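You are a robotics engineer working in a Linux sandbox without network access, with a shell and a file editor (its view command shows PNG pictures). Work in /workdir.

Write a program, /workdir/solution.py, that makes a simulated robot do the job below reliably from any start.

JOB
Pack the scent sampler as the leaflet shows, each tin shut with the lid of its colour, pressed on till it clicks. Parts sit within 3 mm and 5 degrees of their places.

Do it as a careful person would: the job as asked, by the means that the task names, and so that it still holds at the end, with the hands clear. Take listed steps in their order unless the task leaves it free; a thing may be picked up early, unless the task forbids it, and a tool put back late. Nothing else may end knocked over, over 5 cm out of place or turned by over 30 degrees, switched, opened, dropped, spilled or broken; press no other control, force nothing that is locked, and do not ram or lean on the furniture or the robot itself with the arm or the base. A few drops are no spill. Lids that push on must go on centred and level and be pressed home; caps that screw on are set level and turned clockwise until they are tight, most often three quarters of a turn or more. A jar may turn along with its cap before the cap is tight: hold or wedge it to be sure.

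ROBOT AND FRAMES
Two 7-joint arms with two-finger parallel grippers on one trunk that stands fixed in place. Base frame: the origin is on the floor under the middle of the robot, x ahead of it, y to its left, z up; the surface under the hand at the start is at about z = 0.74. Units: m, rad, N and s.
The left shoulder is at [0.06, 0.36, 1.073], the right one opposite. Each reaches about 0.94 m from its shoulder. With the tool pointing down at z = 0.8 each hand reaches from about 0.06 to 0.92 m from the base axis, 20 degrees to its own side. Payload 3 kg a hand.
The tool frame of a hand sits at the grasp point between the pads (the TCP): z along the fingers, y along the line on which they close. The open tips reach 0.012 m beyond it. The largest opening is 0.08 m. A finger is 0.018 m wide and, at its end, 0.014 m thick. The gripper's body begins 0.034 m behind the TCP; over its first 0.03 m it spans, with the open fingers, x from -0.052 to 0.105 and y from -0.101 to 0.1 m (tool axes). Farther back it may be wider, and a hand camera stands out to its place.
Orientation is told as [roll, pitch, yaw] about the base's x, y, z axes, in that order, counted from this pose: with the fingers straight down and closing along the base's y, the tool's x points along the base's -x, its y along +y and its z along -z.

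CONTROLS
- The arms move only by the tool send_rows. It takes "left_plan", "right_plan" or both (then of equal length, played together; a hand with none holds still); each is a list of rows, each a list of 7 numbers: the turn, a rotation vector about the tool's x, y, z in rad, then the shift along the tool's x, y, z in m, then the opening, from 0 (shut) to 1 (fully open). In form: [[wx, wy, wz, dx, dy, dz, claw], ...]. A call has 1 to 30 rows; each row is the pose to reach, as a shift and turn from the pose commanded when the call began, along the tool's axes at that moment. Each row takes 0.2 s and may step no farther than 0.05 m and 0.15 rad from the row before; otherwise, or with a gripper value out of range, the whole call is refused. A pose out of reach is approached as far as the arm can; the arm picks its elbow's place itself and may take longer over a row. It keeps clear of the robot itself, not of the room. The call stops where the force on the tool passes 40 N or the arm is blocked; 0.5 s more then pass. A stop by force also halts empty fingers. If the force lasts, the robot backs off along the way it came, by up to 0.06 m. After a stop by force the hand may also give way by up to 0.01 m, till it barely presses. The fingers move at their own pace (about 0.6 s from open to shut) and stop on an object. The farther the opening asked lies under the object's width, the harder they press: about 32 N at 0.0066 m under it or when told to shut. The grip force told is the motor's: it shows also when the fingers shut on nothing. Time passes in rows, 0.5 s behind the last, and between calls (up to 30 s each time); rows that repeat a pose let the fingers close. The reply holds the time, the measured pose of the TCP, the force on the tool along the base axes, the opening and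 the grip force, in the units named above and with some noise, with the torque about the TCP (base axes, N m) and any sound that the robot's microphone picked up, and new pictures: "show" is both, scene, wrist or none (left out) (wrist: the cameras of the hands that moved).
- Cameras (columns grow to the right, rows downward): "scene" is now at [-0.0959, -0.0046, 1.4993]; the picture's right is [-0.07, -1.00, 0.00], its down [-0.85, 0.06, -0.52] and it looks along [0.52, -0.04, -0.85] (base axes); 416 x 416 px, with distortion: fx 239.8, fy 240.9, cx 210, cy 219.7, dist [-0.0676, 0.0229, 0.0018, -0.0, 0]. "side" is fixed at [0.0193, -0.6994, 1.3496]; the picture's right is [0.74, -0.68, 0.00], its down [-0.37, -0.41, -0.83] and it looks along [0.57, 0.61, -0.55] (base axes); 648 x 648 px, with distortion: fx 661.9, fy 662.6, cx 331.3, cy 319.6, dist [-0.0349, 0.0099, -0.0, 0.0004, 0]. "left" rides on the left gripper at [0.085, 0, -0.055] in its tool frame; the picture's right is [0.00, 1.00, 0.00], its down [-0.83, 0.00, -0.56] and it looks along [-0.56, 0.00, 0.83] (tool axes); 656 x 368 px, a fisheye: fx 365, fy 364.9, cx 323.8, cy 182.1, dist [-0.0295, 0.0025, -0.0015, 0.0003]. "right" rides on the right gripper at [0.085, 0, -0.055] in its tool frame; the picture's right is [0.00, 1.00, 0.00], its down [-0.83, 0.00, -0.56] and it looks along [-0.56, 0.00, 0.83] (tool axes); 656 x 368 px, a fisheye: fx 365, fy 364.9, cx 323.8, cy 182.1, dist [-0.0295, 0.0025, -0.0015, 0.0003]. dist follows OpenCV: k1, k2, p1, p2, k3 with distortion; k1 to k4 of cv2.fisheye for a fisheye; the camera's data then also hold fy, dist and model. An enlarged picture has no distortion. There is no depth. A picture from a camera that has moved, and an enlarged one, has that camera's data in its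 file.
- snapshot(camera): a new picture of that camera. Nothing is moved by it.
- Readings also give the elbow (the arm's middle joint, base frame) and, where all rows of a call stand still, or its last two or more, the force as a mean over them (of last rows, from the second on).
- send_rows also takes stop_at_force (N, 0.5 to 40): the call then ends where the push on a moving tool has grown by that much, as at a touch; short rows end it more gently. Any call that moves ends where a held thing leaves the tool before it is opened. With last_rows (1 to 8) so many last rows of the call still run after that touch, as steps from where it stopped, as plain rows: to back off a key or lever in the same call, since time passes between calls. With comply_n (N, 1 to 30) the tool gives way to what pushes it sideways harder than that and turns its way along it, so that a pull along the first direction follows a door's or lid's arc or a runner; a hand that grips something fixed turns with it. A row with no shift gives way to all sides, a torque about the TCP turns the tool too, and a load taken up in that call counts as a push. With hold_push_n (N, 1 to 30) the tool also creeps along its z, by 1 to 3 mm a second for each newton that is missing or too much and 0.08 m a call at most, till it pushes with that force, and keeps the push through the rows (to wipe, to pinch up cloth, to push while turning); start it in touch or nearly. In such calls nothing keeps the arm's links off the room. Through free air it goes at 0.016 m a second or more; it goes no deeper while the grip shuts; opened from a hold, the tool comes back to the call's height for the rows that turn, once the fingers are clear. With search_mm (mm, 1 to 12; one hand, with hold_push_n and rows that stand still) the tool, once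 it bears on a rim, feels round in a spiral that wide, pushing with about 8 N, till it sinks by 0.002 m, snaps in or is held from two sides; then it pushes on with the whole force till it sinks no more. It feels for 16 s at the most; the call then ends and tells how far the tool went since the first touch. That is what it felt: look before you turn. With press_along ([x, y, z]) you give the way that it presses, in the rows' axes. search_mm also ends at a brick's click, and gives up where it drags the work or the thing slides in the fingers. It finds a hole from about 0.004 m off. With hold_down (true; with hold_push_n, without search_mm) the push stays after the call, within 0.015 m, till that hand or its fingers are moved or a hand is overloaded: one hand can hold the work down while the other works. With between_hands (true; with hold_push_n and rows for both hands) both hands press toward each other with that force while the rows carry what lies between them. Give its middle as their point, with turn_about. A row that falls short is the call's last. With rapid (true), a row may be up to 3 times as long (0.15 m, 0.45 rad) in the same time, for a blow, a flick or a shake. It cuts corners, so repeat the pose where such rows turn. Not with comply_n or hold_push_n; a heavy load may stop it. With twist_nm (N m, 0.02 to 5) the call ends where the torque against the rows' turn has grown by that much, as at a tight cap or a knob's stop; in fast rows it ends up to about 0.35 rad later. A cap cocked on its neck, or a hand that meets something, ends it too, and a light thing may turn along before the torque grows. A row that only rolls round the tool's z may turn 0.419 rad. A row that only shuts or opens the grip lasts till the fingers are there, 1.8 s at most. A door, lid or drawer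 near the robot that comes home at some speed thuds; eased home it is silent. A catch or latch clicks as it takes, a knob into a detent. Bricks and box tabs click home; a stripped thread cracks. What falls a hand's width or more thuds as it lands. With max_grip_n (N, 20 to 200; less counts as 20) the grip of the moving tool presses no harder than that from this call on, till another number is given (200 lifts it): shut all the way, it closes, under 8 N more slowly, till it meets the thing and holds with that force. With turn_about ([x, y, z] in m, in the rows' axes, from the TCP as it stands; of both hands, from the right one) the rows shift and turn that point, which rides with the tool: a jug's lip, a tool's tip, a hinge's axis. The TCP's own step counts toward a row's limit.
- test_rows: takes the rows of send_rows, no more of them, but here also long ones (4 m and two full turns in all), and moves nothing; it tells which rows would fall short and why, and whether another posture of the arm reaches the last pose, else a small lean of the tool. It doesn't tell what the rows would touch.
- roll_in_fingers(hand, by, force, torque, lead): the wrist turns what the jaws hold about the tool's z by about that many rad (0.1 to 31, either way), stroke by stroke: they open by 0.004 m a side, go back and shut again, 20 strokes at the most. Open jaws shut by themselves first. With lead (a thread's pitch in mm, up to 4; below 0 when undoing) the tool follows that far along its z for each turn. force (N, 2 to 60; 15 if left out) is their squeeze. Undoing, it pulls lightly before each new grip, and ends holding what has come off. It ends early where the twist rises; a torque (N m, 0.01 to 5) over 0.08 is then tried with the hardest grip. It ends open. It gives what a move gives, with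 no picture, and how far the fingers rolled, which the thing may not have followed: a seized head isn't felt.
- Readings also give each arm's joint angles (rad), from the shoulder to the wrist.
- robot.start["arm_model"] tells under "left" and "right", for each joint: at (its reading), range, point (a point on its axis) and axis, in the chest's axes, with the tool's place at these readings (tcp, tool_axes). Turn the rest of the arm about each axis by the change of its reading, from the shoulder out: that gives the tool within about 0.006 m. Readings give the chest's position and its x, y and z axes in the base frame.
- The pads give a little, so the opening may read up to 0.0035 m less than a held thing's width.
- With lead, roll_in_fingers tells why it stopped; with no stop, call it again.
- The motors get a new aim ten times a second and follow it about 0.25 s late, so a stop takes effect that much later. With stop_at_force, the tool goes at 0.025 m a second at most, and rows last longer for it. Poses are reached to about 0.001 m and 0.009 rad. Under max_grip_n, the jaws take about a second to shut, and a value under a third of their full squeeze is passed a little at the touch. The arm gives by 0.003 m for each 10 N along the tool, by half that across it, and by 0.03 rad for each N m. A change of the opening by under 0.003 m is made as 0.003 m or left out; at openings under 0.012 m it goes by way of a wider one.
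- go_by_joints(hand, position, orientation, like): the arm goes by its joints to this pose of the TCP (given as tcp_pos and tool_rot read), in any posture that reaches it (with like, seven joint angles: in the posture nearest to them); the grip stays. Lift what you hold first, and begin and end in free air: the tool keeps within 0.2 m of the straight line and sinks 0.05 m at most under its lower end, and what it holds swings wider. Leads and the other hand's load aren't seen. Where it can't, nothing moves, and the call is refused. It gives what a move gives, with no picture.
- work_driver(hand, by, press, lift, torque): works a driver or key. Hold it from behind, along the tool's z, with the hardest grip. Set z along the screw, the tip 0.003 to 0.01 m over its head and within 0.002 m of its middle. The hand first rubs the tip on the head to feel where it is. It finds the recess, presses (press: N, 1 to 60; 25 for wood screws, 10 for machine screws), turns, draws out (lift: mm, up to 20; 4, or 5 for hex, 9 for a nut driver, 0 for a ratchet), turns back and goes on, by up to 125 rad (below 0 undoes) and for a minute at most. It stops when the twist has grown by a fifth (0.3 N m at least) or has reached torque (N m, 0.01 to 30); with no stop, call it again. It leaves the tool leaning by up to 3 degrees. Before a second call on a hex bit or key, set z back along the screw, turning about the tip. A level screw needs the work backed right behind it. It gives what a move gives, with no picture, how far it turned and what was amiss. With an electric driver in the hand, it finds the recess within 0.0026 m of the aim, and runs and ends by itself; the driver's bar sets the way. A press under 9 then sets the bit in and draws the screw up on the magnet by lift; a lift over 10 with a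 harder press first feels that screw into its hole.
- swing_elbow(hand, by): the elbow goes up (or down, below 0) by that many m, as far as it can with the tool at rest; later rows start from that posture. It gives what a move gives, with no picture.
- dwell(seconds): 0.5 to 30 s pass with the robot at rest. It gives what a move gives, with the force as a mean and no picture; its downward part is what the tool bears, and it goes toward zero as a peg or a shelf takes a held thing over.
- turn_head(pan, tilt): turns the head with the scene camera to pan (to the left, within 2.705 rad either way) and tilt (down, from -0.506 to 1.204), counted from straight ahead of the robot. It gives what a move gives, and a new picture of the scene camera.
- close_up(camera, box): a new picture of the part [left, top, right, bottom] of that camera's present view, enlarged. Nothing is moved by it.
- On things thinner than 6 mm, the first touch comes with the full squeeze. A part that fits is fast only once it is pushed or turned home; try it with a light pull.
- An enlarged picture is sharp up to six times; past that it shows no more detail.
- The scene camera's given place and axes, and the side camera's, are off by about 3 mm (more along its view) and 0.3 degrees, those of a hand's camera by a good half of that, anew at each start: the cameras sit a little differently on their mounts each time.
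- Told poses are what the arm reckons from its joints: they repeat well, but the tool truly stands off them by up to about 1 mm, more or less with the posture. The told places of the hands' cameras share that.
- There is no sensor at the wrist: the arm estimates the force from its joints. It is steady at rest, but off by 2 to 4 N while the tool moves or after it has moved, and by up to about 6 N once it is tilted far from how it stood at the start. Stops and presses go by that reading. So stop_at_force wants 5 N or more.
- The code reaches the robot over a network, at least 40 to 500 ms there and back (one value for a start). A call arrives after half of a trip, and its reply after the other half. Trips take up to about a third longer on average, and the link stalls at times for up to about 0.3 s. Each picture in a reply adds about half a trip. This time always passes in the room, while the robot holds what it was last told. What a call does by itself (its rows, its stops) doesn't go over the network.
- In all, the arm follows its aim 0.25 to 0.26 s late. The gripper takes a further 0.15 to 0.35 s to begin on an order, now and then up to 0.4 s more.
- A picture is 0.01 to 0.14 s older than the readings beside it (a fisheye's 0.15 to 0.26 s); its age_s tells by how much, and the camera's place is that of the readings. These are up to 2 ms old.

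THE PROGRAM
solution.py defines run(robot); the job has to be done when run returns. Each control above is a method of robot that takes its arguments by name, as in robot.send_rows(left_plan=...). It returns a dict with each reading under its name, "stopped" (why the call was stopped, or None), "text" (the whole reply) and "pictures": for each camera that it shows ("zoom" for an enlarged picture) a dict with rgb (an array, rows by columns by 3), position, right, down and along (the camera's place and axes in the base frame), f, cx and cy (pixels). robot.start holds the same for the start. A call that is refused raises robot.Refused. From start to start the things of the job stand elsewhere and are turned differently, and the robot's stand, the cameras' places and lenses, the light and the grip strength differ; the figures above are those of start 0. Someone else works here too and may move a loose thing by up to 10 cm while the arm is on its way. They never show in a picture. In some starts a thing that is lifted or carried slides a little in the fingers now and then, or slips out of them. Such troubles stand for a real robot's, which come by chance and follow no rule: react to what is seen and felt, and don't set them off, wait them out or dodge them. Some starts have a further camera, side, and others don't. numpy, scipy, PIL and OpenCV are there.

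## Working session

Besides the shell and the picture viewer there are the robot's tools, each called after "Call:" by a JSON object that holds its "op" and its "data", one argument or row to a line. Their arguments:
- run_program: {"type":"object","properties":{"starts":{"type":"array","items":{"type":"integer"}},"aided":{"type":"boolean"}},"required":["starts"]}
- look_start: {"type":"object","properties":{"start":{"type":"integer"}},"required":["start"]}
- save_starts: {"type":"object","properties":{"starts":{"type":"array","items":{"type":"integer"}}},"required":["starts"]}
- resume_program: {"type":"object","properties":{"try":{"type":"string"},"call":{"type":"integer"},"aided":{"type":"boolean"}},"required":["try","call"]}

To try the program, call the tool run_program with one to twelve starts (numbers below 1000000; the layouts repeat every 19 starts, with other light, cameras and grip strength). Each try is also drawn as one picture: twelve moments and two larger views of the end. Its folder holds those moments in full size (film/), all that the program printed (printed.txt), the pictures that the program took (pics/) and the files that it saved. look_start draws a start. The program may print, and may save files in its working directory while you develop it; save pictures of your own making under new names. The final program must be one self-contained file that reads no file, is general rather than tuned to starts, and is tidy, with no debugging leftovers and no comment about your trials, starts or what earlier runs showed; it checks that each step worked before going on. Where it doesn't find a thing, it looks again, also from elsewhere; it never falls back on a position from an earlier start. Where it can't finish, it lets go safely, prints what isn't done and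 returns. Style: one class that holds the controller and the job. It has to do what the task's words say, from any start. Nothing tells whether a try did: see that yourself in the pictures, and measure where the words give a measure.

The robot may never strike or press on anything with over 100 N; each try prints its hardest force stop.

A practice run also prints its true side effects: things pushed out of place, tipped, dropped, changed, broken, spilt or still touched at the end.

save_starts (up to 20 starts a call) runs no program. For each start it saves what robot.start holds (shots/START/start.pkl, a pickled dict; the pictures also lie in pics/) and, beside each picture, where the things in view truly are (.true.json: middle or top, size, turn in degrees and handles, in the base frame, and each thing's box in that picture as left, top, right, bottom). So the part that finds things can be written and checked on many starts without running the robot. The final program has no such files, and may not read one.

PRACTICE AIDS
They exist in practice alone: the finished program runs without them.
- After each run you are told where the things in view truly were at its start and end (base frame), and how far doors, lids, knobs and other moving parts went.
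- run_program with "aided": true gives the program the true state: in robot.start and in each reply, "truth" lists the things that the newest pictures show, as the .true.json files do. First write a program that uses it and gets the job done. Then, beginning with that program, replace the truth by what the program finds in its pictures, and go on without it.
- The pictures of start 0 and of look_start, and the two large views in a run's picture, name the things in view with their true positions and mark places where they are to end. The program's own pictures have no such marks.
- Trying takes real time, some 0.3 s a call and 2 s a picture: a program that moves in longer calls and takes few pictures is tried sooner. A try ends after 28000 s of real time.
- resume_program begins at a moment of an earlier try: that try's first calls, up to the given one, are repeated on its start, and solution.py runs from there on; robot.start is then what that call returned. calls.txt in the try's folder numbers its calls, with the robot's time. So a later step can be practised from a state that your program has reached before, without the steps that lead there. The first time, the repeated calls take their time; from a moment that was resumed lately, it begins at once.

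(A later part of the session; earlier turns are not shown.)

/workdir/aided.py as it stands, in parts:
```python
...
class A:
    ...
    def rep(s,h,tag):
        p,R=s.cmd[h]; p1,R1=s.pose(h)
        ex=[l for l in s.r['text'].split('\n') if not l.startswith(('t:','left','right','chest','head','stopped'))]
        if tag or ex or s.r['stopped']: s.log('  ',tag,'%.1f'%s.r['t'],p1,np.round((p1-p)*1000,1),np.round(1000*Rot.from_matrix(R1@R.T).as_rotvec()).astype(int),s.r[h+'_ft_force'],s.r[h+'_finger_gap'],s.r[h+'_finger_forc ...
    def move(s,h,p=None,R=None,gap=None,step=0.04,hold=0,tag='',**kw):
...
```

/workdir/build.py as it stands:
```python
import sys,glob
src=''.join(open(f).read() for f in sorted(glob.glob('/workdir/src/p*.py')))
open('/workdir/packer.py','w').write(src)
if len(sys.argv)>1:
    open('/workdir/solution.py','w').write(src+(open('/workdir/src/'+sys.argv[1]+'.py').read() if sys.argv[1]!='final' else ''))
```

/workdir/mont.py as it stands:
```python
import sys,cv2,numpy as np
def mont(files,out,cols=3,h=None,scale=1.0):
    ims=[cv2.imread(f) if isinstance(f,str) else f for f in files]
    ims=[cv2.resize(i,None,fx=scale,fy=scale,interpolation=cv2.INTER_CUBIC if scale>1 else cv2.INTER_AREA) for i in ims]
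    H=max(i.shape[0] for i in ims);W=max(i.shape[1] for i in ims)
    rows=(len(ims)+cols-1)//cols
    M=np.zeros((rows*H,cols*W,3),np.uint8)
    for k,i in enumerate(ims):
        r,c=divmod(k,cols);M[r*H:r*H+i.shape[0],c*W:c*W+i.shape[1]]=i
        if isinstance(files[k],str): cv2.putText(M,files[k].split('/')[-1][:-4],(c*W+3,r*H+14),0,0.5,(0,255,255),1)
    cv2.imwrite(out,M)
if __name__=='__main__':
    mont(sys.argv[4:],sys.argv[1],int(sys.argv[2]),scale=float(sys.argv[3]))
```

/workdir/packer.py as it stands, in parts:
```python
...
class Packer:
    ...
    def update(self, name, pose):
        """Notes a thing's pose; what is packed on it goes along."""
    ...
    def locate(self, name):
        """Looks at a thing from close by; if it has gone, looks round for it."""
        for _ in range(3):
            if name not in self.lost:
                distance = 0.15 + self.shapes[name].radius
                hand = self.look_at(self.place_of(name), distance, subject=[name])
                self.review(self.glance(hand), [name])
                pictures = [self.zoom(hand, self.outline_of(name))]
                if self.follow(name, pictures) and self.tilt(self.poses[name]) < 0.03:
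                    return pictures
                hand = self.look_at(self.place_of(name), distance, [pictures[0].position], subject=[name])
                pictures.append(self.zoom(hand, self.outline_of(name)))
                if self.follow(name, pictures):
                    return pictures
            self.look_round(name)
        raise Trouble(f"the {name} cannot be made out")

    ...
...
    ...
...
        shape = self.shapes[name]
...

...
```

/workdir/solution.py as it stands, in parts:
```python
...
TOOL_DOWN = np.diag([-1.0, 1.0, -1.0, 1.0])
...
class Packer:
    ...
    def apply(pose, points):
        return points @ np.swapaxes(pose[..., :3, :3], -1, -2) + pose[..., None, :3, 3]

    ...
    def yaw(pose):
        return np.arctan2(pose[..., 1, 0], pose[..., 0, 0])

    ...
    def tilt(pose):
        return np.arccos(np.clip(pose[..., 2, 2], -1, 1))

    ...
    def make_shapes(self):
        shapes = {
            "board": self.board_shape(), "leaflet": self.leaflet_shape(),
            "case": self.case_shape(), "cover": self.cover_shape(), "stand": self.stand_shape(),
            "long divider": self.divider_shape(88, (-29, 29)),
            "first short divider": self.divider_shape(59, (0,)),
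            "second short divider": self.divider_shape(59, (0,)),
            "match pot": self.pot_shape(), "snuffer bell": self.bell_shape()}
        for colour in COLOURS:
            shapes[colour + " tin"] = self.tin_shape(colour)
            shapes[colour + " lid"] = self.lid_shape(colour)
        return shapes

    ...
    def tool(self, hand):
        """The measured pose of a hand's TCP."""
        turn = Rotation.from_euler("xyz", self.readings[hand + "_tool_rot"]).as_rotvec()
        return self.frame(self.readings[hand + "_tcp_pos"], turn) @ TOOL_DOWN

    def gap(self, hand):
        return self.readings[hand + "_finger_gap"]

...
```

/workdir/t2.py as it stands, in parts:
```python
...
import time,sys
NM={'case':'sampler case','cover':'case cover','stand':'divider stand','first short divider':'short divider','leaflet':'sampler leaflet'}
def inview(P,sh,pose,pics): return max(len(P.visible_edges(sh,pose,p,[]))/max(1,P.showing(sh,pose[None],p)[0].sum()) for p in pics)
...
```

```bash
        points = [self.hand_points(max(self.gap(hand), gap or 0))[::4], self.hand.body_skin]
        carried = self.riders(self.held) if self.held else []
        points += [self.apply(self.in_hand(name), self.shapes[name].skin) for name in carried]
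        way = self.crossing(hand, target, np.vstack(points), carried, 0.008 if carried else 0.02)
        if way[-1][2, 3] - target[2, 3] > MM and not carried:
            way.append(target)
        self.carry(hand, *way[int(way[0][2, 3] - self.aims[hand][2, 3] < MM):], gap=gap, rests=int(settle))

    def in_hand(self, name):
        return np.linalg.inv(self.grasp) @ np.linalg.inv(self.poses[self.held]) @ self.poses[name]

    def carry(self, hand, *poses, touch=None, **options):
        """Moves a hand and what it holds. With `touch` (N), returns whether it met something."""
        if touch:
            options.update(stop_at_force=touch, pace=options.get("pace", 5 * MM))
        stopped = self.move(hand, *poses, **options)
        if self.held:
            name = self.held
            for other, pose in [(other, self.in_hand(other)) for other in self.riders(name)]:
                self.poses[other] = self.tool(hand) @ pose
            if "left the tool" in (stopped or "") or self.gap(hand) < max(self.width - 6 * MM, MM):
                self.held = None
                self.lost.add(name)
                raise Trouble(f"the {name} slipped out")
        if stopped and not touch:
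            raise Trouble(stopped)
        return bool(stopped)

    def opening(self, width, room):
        return min(WIDEST_GAP, width + LEAST_SPARE + 2 * np.clip(room - 1.5 * MM, 2 * MM, 5 * MM))

    def pick(self, name, move):
        """Grips a thing after a last look from just above it."""
        hand, grasp = move.hand, np.linalg.inv(self.poses[name]) @ move.pick
        way = self.unit(UP - move.pick[:3, 1] * move.pick[2, 1])
        rise = self.outline_of(name)[:, 2].max() + 0.034 - move.pick[2, 3]
        self.travel(hand, self.shifted(move.pick, way * rise), self.opening(move.width, move.room))
        before = self.poses[name]
        if not self.follow(name, [self.zoom(hand, self.outline_of(name))]):
            raise Trouble(f"the {name} is no longer there")
        if self.tilt(before) > 0.12:
            self.poses[name] = self.shifted(before, self.place_of(name) - self.apply(
                before, self.shapes[name].centre[None])[0])
        tool = self.poses[name] @ grasp
        self.carry(hand, self.shifted(tool, way * (rise - 0.006)), tool, touch=8)
        if np.linalg.norm(self.tool(hand)[:3, 3] - tool[:3, 3]) > 3 * MM:
            raise Trouble(f"the fingers met something beside the {name}")
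        self.move(hand, gap=0.0)
        if not max(move.width - 4.5 * MM, MM) < self.gap(hand) < move.width + 3 * MM:
            self.move(hand, gap=self.opening(move.width, move.room))
            raise Trouble(f"the fingers did not close on the {name}")
        self.grasp = np.linalg.inv(self.poses[name]) @ self.tool(hand)
        self.grasp[:3, 3] -= self.grasp[:3, 1] * (self.grasp[:3, 1] @ (self.grasp[:3, 3] - grasp[:3, 3]))
        self.held, self.width = name, move.width
        self.carry(hand, self.shifted(self.aims[hand], way * 0.012), pace=0.008)

    def weigh_up(self, hand, picture):
        """Measures how the held thing sits in the fingers."""
        name, tool = self.held, self.tool(hand)
        shape = self.shapes[name]
        swing = min(0.25, 0.01 / shape.radius)
        spin = 0.008 if shape.period else 1e-6
        sighting = self.refit(name, [picture], [2 * MM, 0.7 * MM, 0.7 * MM, 0.004, 0.008, spin], tool[:3, :3],
                              np.array([6 * MM, MM, 6 * MM, 0.02, swing, spin]))
        if sighting.score > shape.sure - 0.1:
            self.poses[name], self.grasp = sighting.pose, np.linalg.inv(sighting.pose) @ tool
        return sighting.score > shape.sure - 0.1

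    def align(self, hand, seat):
        """Brings the held thing just over its place, `seat` in the frame of what it goes on."""
        name = self.held
        base, hover = PLAN[name][0], UP * self.shapes[name].hover
        for _ in range(7):
            place = self.apply(self.poses[base] @ seat, self.shapes[name].corners)
            around = self.outline_of("case" if base == "case" else base)
            picture = self.zoom(hand, np.vstack([place, around, self.outline_of(name)]))
            seen = self.weigh_up(hand, picture)
            if not self.follow(base, [picture]):
                self.find_case_again(hand)
                continue
            tool = self.shifted(self.poses[base] @ seat @ self.grasp, hover)
            shift = tool[:3, 3] - self.tool(hand)[:3, 3]
            turn = self.turn_between(self.tool(hand), tool)
            aim = self.nudged(self.aims[hand], shift, turn, np.zeros(3))
            if np.linalg.norm(shift[:2]) < MM and abs(shift[2]) < 3 * MM and np.linalg.norm(turn) < 0.012:
                if not seen:
                    break
                return self.shifted(aim, -hover)
            if np.linalg.norm(shift[:2]) > 0.008:
                if not self.solve(hand, tool[None])[1][0]:
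                    break
                self.travel(hand, tool)
            elif self.carry(hand, self.shifted(tool, UP * max(0, -shift[2])), tool, touch=8, rests=1):
                break
        raise Trouble(f"the {name} cannot be lined up with its place")

    def find_case_again(self, hand):
        """Finds the case from higher up, with a thing still in hand."""
        self.carry(hand, self.shifted(self.aims[hand], UP * max(0.02, 0.93 - self.aims[hand][2, 3])), rests=1)
        pictures = [self.glance(hand), self.zoom(hand, self.outline_of("case"))]
        sighting = self.seek("case", pictures, self.place_of("case")[:2], 0.13, ["upright"])
        if sighting.score < self.shapes["case"].sure - 0.05:
            raise Trouble("the case is not where it was")
        self.update("case", sighting.pose)

    def set_down(self, hand, tool):
        """Lowers the held thing till it rests, near `tool`. Returns how far short it stopped."""
        height = self.aims[hand][2, 3] - tool[2, 3]
        self.carry(hand, self.shifted(tool, UP * (height - MM)), self.shifted(tool, -2.5 * MM * UP),
                   touch=6, pace=3 * MM)
        return self.tool(hand)[2, 3] - tool[2, 3]

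    def release(self, hand, room):
        """Opens the fingers and draws them up."""
        self.held = None
        self.move(hand, gap=self.opening(self.width, room))
        self.carry(hand, self.shifted(self.aims[hand], UP * 0.045), pace=0.015, rests=1)

    def transfer(self, name):
        """Moves a thing to its place, or a step nearer. Returns the hand if it is there now."""
        move = self.route(name)
        end = move.drop @ np.linalg.inv(move.pick) @ self.poses[name]
        seat = np.linalg.inv(self.poses[PLAN[name][0]]) @ end
        self.pick(name, move)
        hand = move.hand
        self.travel(hand, self.shifted(end @ self.grasp, UP * (self.shapes[name].hover if move.final else 0.012)))
        if not move.final:
            self.weigh_up(hand, self.zoom(hand, self.outline_of(name)))
            self.set_down(hand, end @ self.grasp)
            self.release(hand, move.drop_room)
            self.update(name, self.frame(end[:3, 3] * [1, 1, 0] + UP * BOARD_TOP, UP * self.yaw(end)))
            return None
        for _ in range(3):
            tool = self.align(hand, seat)
            if self.set_down(hand, tool) < self.shapes[name].proud:
                self.release(hand, move.drop_room)
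                return hand
            self.carry(hand, self.shifted(tool, UP * self.shapes[name].hover), pace=0.01, rests=1)
        raise Trouble(f"the {name} does not go into its place")

    def press(self, name):
        """Presses a lid home with the shut fingers. Returns whether it clicked."""
        top = self.apply(self.poses[name], np.array([[0, 0, self.shapes[name].height]]))[0]
        turns = self.frame(turn=np.arange(12)[:, None] * np.pi / 6 * UP)
        tools = np.concatenate([self.frame(top) @ turns @ hold.grasp
                                for hold in self.holds((0, 0, 0), 0, LEANS, 12, 9)])
        cost = np.where(self.clearance(self.shifted(tools, -0.01 * UP), self.hand.body_skin) > 0.008, 0, np.inf)
        costs = np.array([cost + self.awkwardness(hand, tools) + (hand != self.working) + 0.3 * np.arccos(
            np.clip(tools[:, :3, 0] @ self.aims[hand][:3, 0], -1, 1)) for hand in HANDS])
        which, best = np.unravel_index(np.argmin(costs), costs.shape)
        hand, tool = HANDS[which], tools[best]
        self.travel(hand, self.shifted(tool, UP * 0.025), 0.0, settle=False)
        self.carry(hand, self.shifted(tool, -0.004 * UP), touch=6, pace=3 * MM)
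        heard = self.readings["text"]
        inward = self.unit((self.shoulders[hand] - top) * [1, 1, 0])
        along = self.unit(PRESS_SLANT * inward - UP) @ tool[:3, :3]
        for force in (18, 26, 30):
            if "snap" not in heard and "click" not in heard:
                self.move(hand, rests=8, hold_push_n=force, press_along=along.tolist())
                heard += self.readings["text"]
        self.move(hand, self.shifted(self.aims[hand], UP * 0.05), pace=0.015)
        self.move(hand, gap=WIDEST_GAP, rests=1)
        return "snap" in heard or "click" in heard

    def let_go(self):
        """Puts down what is held, on a free spot, and raises the hand."""
        hand, name = self.working, self.held
        if name:
            level = self.frame(turn=UP * self.yaw(self.poses[name]))
            for spot in self.free_spots(name, [self.place_of(name)]):
                tool = self.shifted(level, spot[:3, 3]) @ self.grasp
                points = np.vstack([self.hand_points(self.width + 0.014), self.hand.body_skin])
                if self.solve(hand, tool[None])[1][0] and self.clearance(tool[None], points, [name])[0] > MM:
                    self.travel(hand, self.shifted(tool, UP * 0.015))
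                    self.set_down(hand, tool)
                    break
            self.release(hand, 0.004)
        elif hand:
            self.move(hand, self.shifted(self.aims[hand], UP * max(0.01, 0.88 - self.aims[hand][2, 3])), pace=0.02)

    # ------------------------------------------------------------------ the job

    def misfit(self, name):
        """How far a thing lies from its place: sideways, in height and in angle."""
        shape = self.shapes[name]
        offset = np.linalg.inv(self.goal(name)) @ self.poses[name]
        turn = self.wrap(self.yaw(offset), shape.period) if shape.period else 0.0
        return np.linalg.norm(offset[:2, 3]), abs(offset[2, 3]), max(abs(turn), self.tilt(offset))

    def is_in_place(self, name):
        sideways, height, angle = self.misfit(name)
        return sideways < 2 * MM and height < 3 * MM and angle < 0.05

    def install(self, name):
        """Brings one part to its place and makes sure of it, starting afresh after any trouble."""
        for _ in range(8):
            try:
                pictures = self.locate(name)
                if self.misfit(name)[0] < 0.03:
                    self.follow("case", pictures)
                if not self.is_in_place(name):
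                    if name.endswith("tin") and name not in self.labelled and self.tilt(self.poses[name]) < 0.12:
                        self.read_label(name, pictures)
                    hand = self.transfer(name)
                    if not hand:
                        continue
                    pictures = [self.zoom(hand, self.outline_of("case"))]
                    if not (self.follow("case", pictures) and self.follow(name, pictures)
                            and self.is_in_place(name)):
                        continue
                if name.endswith("lid") and not self.press(name):
                    raise Trouble(f"the {name} did not click")
                self.packed.add(name)
                return
            except (Trouble, self.robot.Refused) as trouble:
                print(f"Trying again: {trouble}")
                self.let_go()
        raise Trouble(f"the {name} could not be put in its place")

    def pack(self):
        self.survey(["leaflet", "case", *PLAN])
        rack = [self.poses[name] for name in PLAN if name.endswith("divider")]
        self.poses["stand"] = self.frame(np.mean(rack, 0)[:3, 3] * [1, 1, 0] + UP * BOARD_TOP,
                                         UP * self.yaw(rack[0]))
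        self.board_outline = ConvexHull(np.vstack(
            [self.outline_of(name) if name in ("stand", "case") else self.place_of(name)[None]
             for name, pose in self.poses.items() if name != "leaflet" and self.tilt(pose) < 0.03])[:, :2]).equations
        for hand in HANDS:
            self.calibrate(hand)
        for name in PLAN:
            self.install(name)

    def work(self):
        try:
            self.pack()
        except (Trouble, self.robot.Refused) as trouble:
            print(f"Stopped: {trouble}. Not done: "
                  + ", ".join(name for name in PLAN if name not in self.packed))
        self.let_go()
        self.travel(self.working, self.parks[self.working])


def run(robot):
    Packer(robot).work()
EOF
python - <<'EOF'
s=open('/workdir/src/p1_head.py').read()
def rep(a,b):
    global s
    assert s.count(a)==1,(a,s.count(a)); s=s.replace(a,b)
rep("LEAST_ELBOW_BEND = 0.75\n","""LEAST_ELBOW_BEND = 0.75
LEAST_SPARE = 8 * MM
PRESS_SLANT = 0.3
LABEL_HALF_ANGLE = 48
WORKING_AREA = ((0.62, -0.08), (0.32, 0.6))

# Rounds of views over the table: the camera's x, distance to the side, z, and the x it faces.
SURVEY_VIEWS = (((0.48, 0.17, 1.17, 0.56), (0.52, 0.27, 1.16, 0.76)),
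                ((0.42, 0.3, 1.08, 0.52), (0.6, 0.15, 1.12, 0.72)),
                ((0.4, 0.14, 1.05, 0.62), (0.64, 0.36, 1.14, 0.7)))
""")
rep("        self.poses = {}\n","""        self.poses, self.packed, self.lost, self.labelled = {}, set(), set(), set()
        self.working = self.held = self.grasp = self.width = self.board_outline = None
        self.shoulders = {hand: np.add(robot.start["arm_model"][hand]["point"][0],
                                       robot.start["chest position"]) for hand in HANDS}
        self.parks = {hand: self.frame((0.42, side * 0.48, 1.05)) @ TOOL_DOWN
                      for hand, side in zip(HANDS, (1, -1))}
        self.camera_shifts = {hand: np.zeros(3) for hand in HANDS}
""")
rep("floor=BOARD_TOP,\n","floor=BOARD_TOP, sure=0.5,\n            hover=26 * MM, proud=2.5 * MM,\n")
rep("holds=self.holds((0, 0, 7), 53, LEANS, rise=8))","holds=self.holds((0, 0, 7), 53, LEANS, rise=8), hover=22 * MM, proud=4 * MM)")
rep("opaque=solids[1:], period=np.pi,","opaque=solids[1:], period=np.pi, sure=0.36,")
open('/workdir/src/p1_head.py','w').write(s)
s=open('/workdir/src/p3_move.py').read()
rep('''    def screens_of_hands(self):''','''    def taken_by(self, hand, raw):
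        picture = self.develop(raw, self.screens_of_hands())
        picture.position += self.tool(hand)[:3, :3] @ self.camera_shifts[hand]
        return picture

    def screens_of_hands(self):''')
rep('''        raw = self.call("snapshot", camera=hand)["pictures"][hand]
        return self.develop(raw, self.screens_of_hands())''','''        return self.taken_by(hand, self.call("snapshot", camera=hand)["pictures"][hand])''')
rep('''        raw = self.call("close_up", camera=hand, box=box)["pictures"]["zoom"]
        return self.develop(raw, self.screens_of_hands())''','''        return self.taken_by(hand, self.call("close_up", camera=hand, box=box)["pictures"]["zoom"])''')
open('/workdir/src/p3_move.py','w').write(s)
EOF
python build.py; cat > t5.py <<'EOF'
from dev import *
import time,sys,packer
from scipy.spatial import ConvexHull
NM={'sampler case':'case','case cover':'cover'}
def world(s):
    P=mk(s); k=0
    for t in truth(s):
        n=NM.get(t['name'],t['name'])
        if n=='short divider': n=['first','second'][min(k,1)]+' short divider'; k+=1
        if n in packer.PLAN or n=='case':
            M=tpose(t)
            if t['tilt']>10: M=P.nudged(M,np.zeros(3),[0,np.radians(t['tilt']),0],P.shapes[n].centre)
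            P.update(n,M)
    pics=[P.develop(P.robot.start['pictures'][h],P.screens_of_hands()) for h in('left','right')]
    P.poses['leaflet']=P.sightings('leaflet',pics,(0.82,-0.1),(0.25,0.3))[0].pose
    rack=[P.poses[n] for n in P.poses if n.endswith('divider')]
    P.poses['stand']=P.frame(np.mean(rack,0)[:3,3]*[1,1,0]+[0,0,.752],[0,0,P.yaw(rack[0])])
    P.board_outline=ConvexHull(np.vstack([P.outline_of(n) if n in('stand','case') else P.place_of(n)[None] for n,p in P.poses.items() if n!='leaflet' and P.tilt(p)<0.03])[:,:2]).equations
    return P
if __name__=='__main__':
  for s in map(int,sys.argv[1:]):
    P=world(s); out=[]; t0=time.time()
    for n in packer.PLAN:
        if n not in P.poses: out.append('(%s?)'%n); continue
        w=n[:2]+n.split()[-1][0]+':'
        for it in range(3):
            if n.endswith('tin') and P.tilt(P.poses[n])<0.12: P.labelled.add(n)
            try: m=P.route(n)
            except packer.Trouble as e: w+='FAIL '+str(e)[:7]; P.poses[n]=P.goal(n); break
            P.working=m.hand; lean=max(np.degrees(np.pi-P.tilt(m.pick)),np.degrees(np.pi-P.tilt(m.drop)))
            w+=m.hand[0].upper()+('%d'%lean if lean>3 else '')
            P.poses[n]=m.drop@np.linalg.inv(m.pick)@P.poses[n]
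            if m.final: break
        P.packed.add(n); out.append(w)
    print(s,'%.0fs'%(time.time()-t0),' '.join(out),flush=True)
EOF
(OMP_NUM_THREADS=1 python t5.py 0 1 2 3 4 5 6 7 8 9 > v/o1.txt 2>&1 & OMP_NUM_THREADS=1 python t5.py 10 11 12 13 14 15 16 17 18 > v/o2.txt 2>&1; wait); cat v/o1.txt v/o2.txt
```

```text
0 14s lod:R fid:R sed:R put:R ort:L grt:L pit:L pul:L orl:L grl:L pil:L map:L snb:L coc:R
1 13s lod:R fid:R sed:R put:L ort:L grt:L pit:L pul:L orl:L grl:L pil:L map:L snb:L coc:R
2 12s lod:R12 fid:R sed:R put:L23L ort:L11 grt:L pit:L pul:L orl:R grl:R pil:R map:R snb:R coc:R
3 13s lod:L12 fid:L sed:L put:L ort:L grt:L pit:L pul:L orl:L grl:L pil:L map:L snb:L coc:R
4 14s lod:R12 fid:R sed:R put:L ort:L grt:L12 pit:L45L pul:L orl:L grl:L12 pil:L map:L snb:L coc:R
5 15s lod:FAIL no hand fid:R sed:R put:R ort:L grt:L pit:L21L pul:L orl:L grl:L pil:L map:L snb:L coc:R
6 12s lod:R12 fid:R sed:R put:R23 ort:LR12 grt:R pit:R12 pul:R orl:R grl:R pil:R map:R snb:R coc:R
7 14s lod:R fid:R sed:R put:L ort:L grt:L pit:L pul:L orl:L grl:L pil:L map:L snb:L coc:R
8 15s lod:R fid:R sed:R put:R ort:L grt:L pit:L pul:L orl:L grl:L pil:L map:L snb:L coc:R
9 13s lod:R fid:R sed:R put:R ort:R23 grt:R pit:R pul:R orl:R grl:R pil:R map:L12 snb:R coc:R
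10 13s lod:R fid:R sed:R put:L23R ort:LR grt:R pit:R pul:R orl:R grl:R pil:R map:R snb:R12 coc:R
11 12s lod:L12 fid:L sed:L put:L ort:L grt:L pit:L pul:L orl:L grl:L pil:L map:L snb:L coc:R
12 12s lod:L12 fid:R sed:R put:L ort:L grt:R pit:L pul:L orl:L grl:L12 pil:L map:L snb:L coc:R
13 16s lod:R fid:R sed:R put:R ort:L18L grt:L pit:R pul:R orl:R grl:R pil:R map:R snb:R coc:R
14 11s lod:R fid:R sed:R put:L ort:L12 grt:L pit:L pul:L orl:R grl:R pil:R map:L snb:L coc:R
15 14s lod:R fid:R sed:R put:L23L ort:L grt:L pit:L pul:L orl:L grl:L pil:L map:L snb:L coc:R
16 13s lod:R fid:R sed:R put:R ort:L12 grt:L pit:L pul:L orl:R grl:R pil:R map:R snb:R coc:R
17 16s lod:R12 fid:R sed:R put:L23L ort:L23R grt:R pit:L pul:L orl:R grl:R pil:R map:L snb:L coc:R
18 11s lod:FAIL no hand fid:R sed:R put:L12 ort:L23 grt:L pit:L pul:L12 orl:R grl:L pil:L map:L snb:L12 coc:R
```

```bash
cd /workdir; cat > src/log.py <<'EOF'


def _hook():
    import functools, pickle, time
    f=open('log.txt','w',buffering=1); depth=[0]; T={}; calls=[0]
    np.set_printoptions(precision=1,suppress=True,linewidth=200)
    def log(*a): print('%3d'%calls[0]+' '*depth[0],*a,file=f)
    NM={'case':'sampler case','cover':'case cover','first short divider':'short divider','second short divider':'short divider','leaflet':'sampler leaflet'}
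    def err(P,name,pose):
        ts=T.get(NM.get(name,name)); c=P.apply(pose,P.shapes[name].centre[None])[0]
        s='%s y%.1f t%.1f'%(c*1000,np.degrees(P.yaw(pose)),np.degrees(P.tilt(pose)))
        if ts:
            t=min(ts,key=lambda t:np.linalg.norm(c-t['centre']))
            s+=' |err %s y%.0f t%d'%((c-t['centre'])*1000,P.wrap(np.degrees(P.yaw(pose))-t['yaw'],np.degrees(P.shapes[name].period or 2*np.pi)),t['tilt'])
        return s
    def wrap(name,before=None,after=None):
        old=getattr(Packer,name)
        @functools.wraps(old)
        def new(P,*a,**k):
            if before: log(name,before(P,*a,**k)); depth[0]+=1
            try: r=old(P,*a,**k)
            except Exception as e:
                if before and not getattr(e,'seen',0): log('!!',name,repr(e)[:200]); e.seen=1
                raise
            finally:
                if before: depth[0]-=1
            if after:
                s=after(P,r,*a,**k)
                if s: log(name,s)
            return r
        setattr(Packer,name,new)
    def called(P,r,control,**k):
        calls[0]+=1; new={}
        for t in r.get('truth') or []: new.setdefault(t['name'],[]).append(t)
        T.update(new)
        if control in('snapshot','close_up'):
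            pickle.dump(dict(poses=P.poses,shifts=P.camera_shifts,T=T,held=P.held,grasp=P.grasp,packed=P.packed,readings={k:v for k,v in P.readings.items() if k.startswith(('left_','right_'))},pic={k:{a:b for a,b in v.items() if a!='rgb'} for k,v in r['pictures'].items()}),open('st%03d.pkl'%calls[0],'wb'))
            return
        ex=[l for l in r['text'].split('\n') if not l.startswith(('t:','left','right','chest','head','stopped'))]
        if r.get('stopped') or ex or 'hold_push_n' in k:
            h=P.working; return '%s %s F%s %s'%((r.get('stopped') or '').replace('the force on the tool changed by as much as was asked','F').split('; the commanded')[0][:150],np.array(r[h+'_tcp_pos'])*1000,np.array(r[h+'_ft_force']),ex)
    wrap('call',None,called)
    first=lambda P,*a,**k:a[0] if a else ''
    for n in('install','locate','look_round','survey','calibrate','transfer','press','let_go','find_case_again','align','read_label','pick'): wrap(n,first)
    for n in('hand_over','turn_over','bring_case_nearer','inspect'):
        if hasattr(Packer,n): wrap(n,first)
    wrap('calibrate',None,lambda P,r,h:'%s'%(P.camera_shifts[h]*1000))
    wrap('refit',None,lambda P,r,n,*a,**k:'%s e%.2f p%.2f n%d %s'%(n,r.edges,r.paint,r.count,err(P,n,r.pose)))
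    wrap('seek',None,lambda P,r,n,*a,**k:'%s s%.2f %s'%(n,r.score,err(P,n,r.pose) if r.score else ''))
    wrap('read_label',None,lambda P,r,n,*a:'%s %s'%(n in P.labelled,err(P,n,P.poses[n])))
    wrap('route',None,lambda P,r,n:'%s final=%s cost %.1f pick %s lean %.0f yaw %.0f drop %s lean %.0f yaw %.0f room %.1f %.1f'%(r.hand,r.final,r.cost,r.pick[:3,3]*1000,180-np.degrees(P.tilt(r.pick)),np.degrees(P.yaw(r.pick@TOOL_DOWN)),r.drop[:3,3]*1000,180-np.degrees(P.tilt(r.drop)),np.degrees(P.yaw(r.drop@TOOL_DOWN)),r.room*1000,r.drop_room*1000))
    wrap('set_down',None,lambda P,r,*a,**k:'short by %.1f'%(r*1000))
    wrap('pick',None,lambda P,r,n,m:'gap %.1f'%(P.gap(m.hand)*1000))
    wrap('press',None,lambda P,r,n:str(r))
    wrap('crossing',None,lambda P,r,*a:'z %.3f'%r[-1][2,3] if P.held else None)
    wrap('is_in_place',None,lambda P,r,n:'%s %s'%(r,np.array(P.misfit(n))*1000) if P.misfit(n)[0]<0.03 else None)
    def end(P,r):
        pickle.dump(dict(poses=P.poses,packed=P.packed),open('end.pkl','wb')); return 't %.0f cpu %.0f'%(P.readings['t'],time.process_time())
    wrap('work',None,end)
    return log,wrap,T
_log,_wrap,_T=_hook()
EOF
python build.py log; python -m pyflakes solution.py 2>/dev/null | head
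```

```text
(no output)
```

Call:
{"op": "run_program", "data": {
  "starts": [26],
  "aided": true
}}

```text
start 26: the program ran to its end; ended at 244 s after 75 calls; force stops 0; side effects: none; picture: runs/011_start26/film.png
truly, at the start (base frame, m): sampler case middle [0.615, -0.042, 0.767], turned -90.0 degrees; long divider middle [0.543, -0.312, 0.769], turned -90.0 degrees; short divider middle [0.463, -0.312, 0.769], turned -90.0 degrees; short divider middle [0.503, -0.312, 0.769], turned -90.0 degrees; pink tin middle [0.588, 0.303, 0.77], turned -90.0 degrees; green tin middle [0.588, 0.218, 0.77], turned -90.0 degrees; orange tin middle [0.678, 0.303, 0.77], turned -90.0 degrees; purple tin middle [0.704, 0.206, 0.77], turned 120.0 degrees; match pot middle [0.569, 0.112, 0.772], turned 57.0 degrees; snuffer bell middle [0.678, 0.128, 0.772], turned -90.0 degrees; case cover middle [0.74, -0.363, 0.787], turned 164.0 degrees; pink lid middle [0.483, 0.138, 0.757], turned -90.0 degrees; green lid middle [0.483, 0.308, 0.757], turned -90.0 degrees; orange lid middle [0.483, 0.053, 0.757], turned -90.0 degrees; purple lid middle [0.447, 0.224, 0.757], turned -148.0 degrees; divider stand middle [0.503, -0.312, 0.758], turned -90.0 degrees
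truly, at the end (base frame, m): sampler case middle [0.615, -0.042, 0.767], turned -90.0 degrees; long divider middle [0.543, -0.312, 0.769], turned -90.0 degrees; short divider middle [0.463, -0.312, 0.769], turned -90.0 degrees; short divider middle [0.503, -0.312, 0.769], turned -90.0 degrees; pink tin middle [0.588, 0.303, 0.77], turned -90.0 degrees; green tin middle [0.588, 0.218, 0.77], turned -90.0 degrees; orange tin middle [0.678, 0.303, 0.77], turned -90.0 degrees; purple tin middle [0.704, 0.206, 0.77], turned 120.0 degrees; match pot middle [0.569, 0.112, 0.772], turned 57.0 degrees; snuffer bell middle [0.678, 0.128, 0.772], turned -90.0 degrees; case cover middle [0.74, -0.363, 0.787], turned 164.0 degrees; pink lid middle [0.483, 0.138, 0.757], turned -90.0 degrees; green lid middle [0.483, 0.308, 0.757], turned -90.0 degrees; orange lid middle [0.483, 0.053, 0.757], turned -90.0 degrees; purple lid middle [0.447, 0.224, 0.757], turned -148.0 degrees; divider stand middle [0.503, -0.312, 0.758], turned -90.0 degrees
Stopped: the case cannot be measured. Not done: long divider, first short divider, second short divider, purple tin, orange tin, green tin, pink tin, purple lid, orange lid, green lid, pink lid, match pot, snuffer bell, cover
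```

```bash
cd /workdir; head -50 runs/011_start26/log.txt | cut -c1-170; ls runs/011_start26/pics | grep png | tr '\n' ' '; sed -n 20,30p runs/011_start26/calls.txt | cut -c1-150
```

```text
  0 survey ['leaflet', 'case', 'long divider', 'first short divider', 'second short divider', 'purple tin', 'orange tin', 'green tin', 'pink tin', 'purple lid', 'orange l
 10  seek leaflet s0.64 [887.2 -35.5 873.3] y-94.4 t0.6
 10  seek case s0.72 [614.9 -43.  769.2] y-89.9 t0.2 |err [-0.1 -1.   2.2] y0 t0
 10  seek long divider s0.63 [ 543.5 -311.3  769.4] y90.0 t0.0 |err [0.5 0.7 0.4] y-0 t0
 10  seek first short divider s0.60 [ 543.5 -281.4  776. ] y90.3 t176.0 |err [40.5 30.6  7. ] y0 t0
 10  seek second short divider s0.00 
 10  seek purple tin s0.72 [703.5 205.4 769.6] y1.9 t0.1 |err [-0.5 -0.6 -0.4] y-118 t0
 10  seek orange tin s0.74 [678.3 303.3 769. ] y0.2 t0.2 |err [ 0.3  0.3 -1. ] y90 t0
 10  seek green tin s0.65 [587.  217.  769.5] y2.2 t0.2 |err [-1.  -1.  -0.5] y92 t0
 10  seek pink tin s0.77 [587.3 301.9 770.7] y1.5 t0.2 |err [-0.7 -1.1  0.7] y92 t0
 10  seek purple lid s0.79 [446.2 223.4 759.7] y2.2 t0.1 |err [-0.8 -0.6  2.7] y150 t0
 10  seek orange lid s0.84 [483.   52.1 760.9] y-3.4 t0.0 |err [-0.  -0.9  3.9] y87 t0
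 10  seek green lid s0.79 [483.1 307.2 757.8] y1.7 t0.1 |err [ 0.1 -0.8  0.8] y92 t0
 10  seek pink lid s0.87 [482.7 136.1 761.3] y0.7 t0.2 |err [-0.3 -1.9  4.3] y91 t0
 10  seek match pot s0.78 [568.7 110.7 778.3] y4.9 t2.7 |err [-0.3 -1.3  6.3] y-52 t0
 10  seek snuffer bell s0.71 [678.6 127.3 774.6] y0.8 t0.1 |err [ 0.6 -0.7  2.6] y91 t0
 10  seek cover s0.50 [ 741.6 -363.7  786.8] y163.6 t0.3 |err [ 1.6 -0.7 -0.2] y-0 t0
 21  seek second short divider s0.00 
 35  seek second short divider s0.48 [ 774.8 -114.   762.4] y85.2 t162.0 |err [271.8 198.   -6.6] y-5 t0
 35 calibrate left
 39  refit case e0.80 p0.94 n217 [614.7 -42.2 770. ] y-89.7 t0.1 |err [-0.3 -0.2  3. ] y0 t0
 42  refit case e0.72 p0.71 n215 [615.  -41.  767.5] y-89.8 t0.2 |err [0.  1.  0.5] y0 t0
 46  refit case e0.72 p0.20 n209 [613.  -42.7 768.2] y-89.7 t0.2 |err [-2.  -0.7  1.2] y0 t0
 46  locate case
 50   refit case e0.75 p0.81 n200 [615.  -42.1 769.6] y-89.8 t0.2 |err [ 0.  -0.1  2.6] y0 t0
 52  refit case e0.80 p0.97 n217 [614.8 -42.3 769.9] y-89.7 t0.1 |err [-0.2 -0.3  2.9] y0 t0
 55  refit case e0.77 p0.25 n215 [615.2 -41.  769.6] y-89.8 t0.2 |err [0.2 1.  2.6] y0 t0
 55  locate case
 59   refit case e0.78 p0.65 n200 [615.1 -41.9 769.7] y-89.8 t0.2 |err [0.1 0.1 2.7] y0 t0
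 61  refit case e0.81 p0.88 n218 [614.8 -42.4 769.9] y-89.8 t0.1 |err [-0.2 -0.4  2.9] y0 t0
 64  refit case e0.77 p0.63 n215 [615.3 -41.1 769.5] y-89.8 t0.2 |err [0.3 0.9 2.5] y0 t0
 68  refit case e0.74 p0.20 n209 [613.8 -41.8 769.5] y-89.7 t0.2 |err [-1.2  0.2  2.5] y0 t0
 68  locate case
 72   refit case e0.77 p0.75 n200 [615.1 -42.3 769.8] y-89.7 t0.2 |err [ 0.1 -0.3  2.8] y0 t0
 72  !! calibrate Trouble('the case cannot be measured')
 72 let_go 
 75 work t 244 cpu 87
000_left.png 000_right.png 000_scene.png 000_side.png 002_left.png 005_left.png 010_right.png 013_right.png 017_left.png 020_left.png 026_right.png 028_right.png 036_left.png 040_left.png 044_right.png 048_right.png 054_zoom.png 057_zoom.png 063_zoom.png 067_left.png 068_zoom.png 070_zoom.png 074_zoom.png 078_left.png 079_zoom.png 081_zoom.png 085_zoom.png 090_zoom.png 093_left.png 094_zoom.png 20 79.5 s send_rows
21 80.0 s snapshot
22 98.7 s send_rows
23 100.1 s send_rows
24 104.3 s send_rows
25 106.2 s send_rows
26 106.9 s snapshot
27 111.5 s send_rows
28 112.9 s send_rows
29 113.4 s snapshot
30 117.9 s send_rows
```

```bash
cd /workdir; D=runs/011_start26/pics; python mont.py v/a.png 2 1.0 $D/002_left.png $D/005_left.png $D/010_right.png $D/013_right.png $D/063_zoom.png $D/070_zoom.png
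```

```text
(no output)
```

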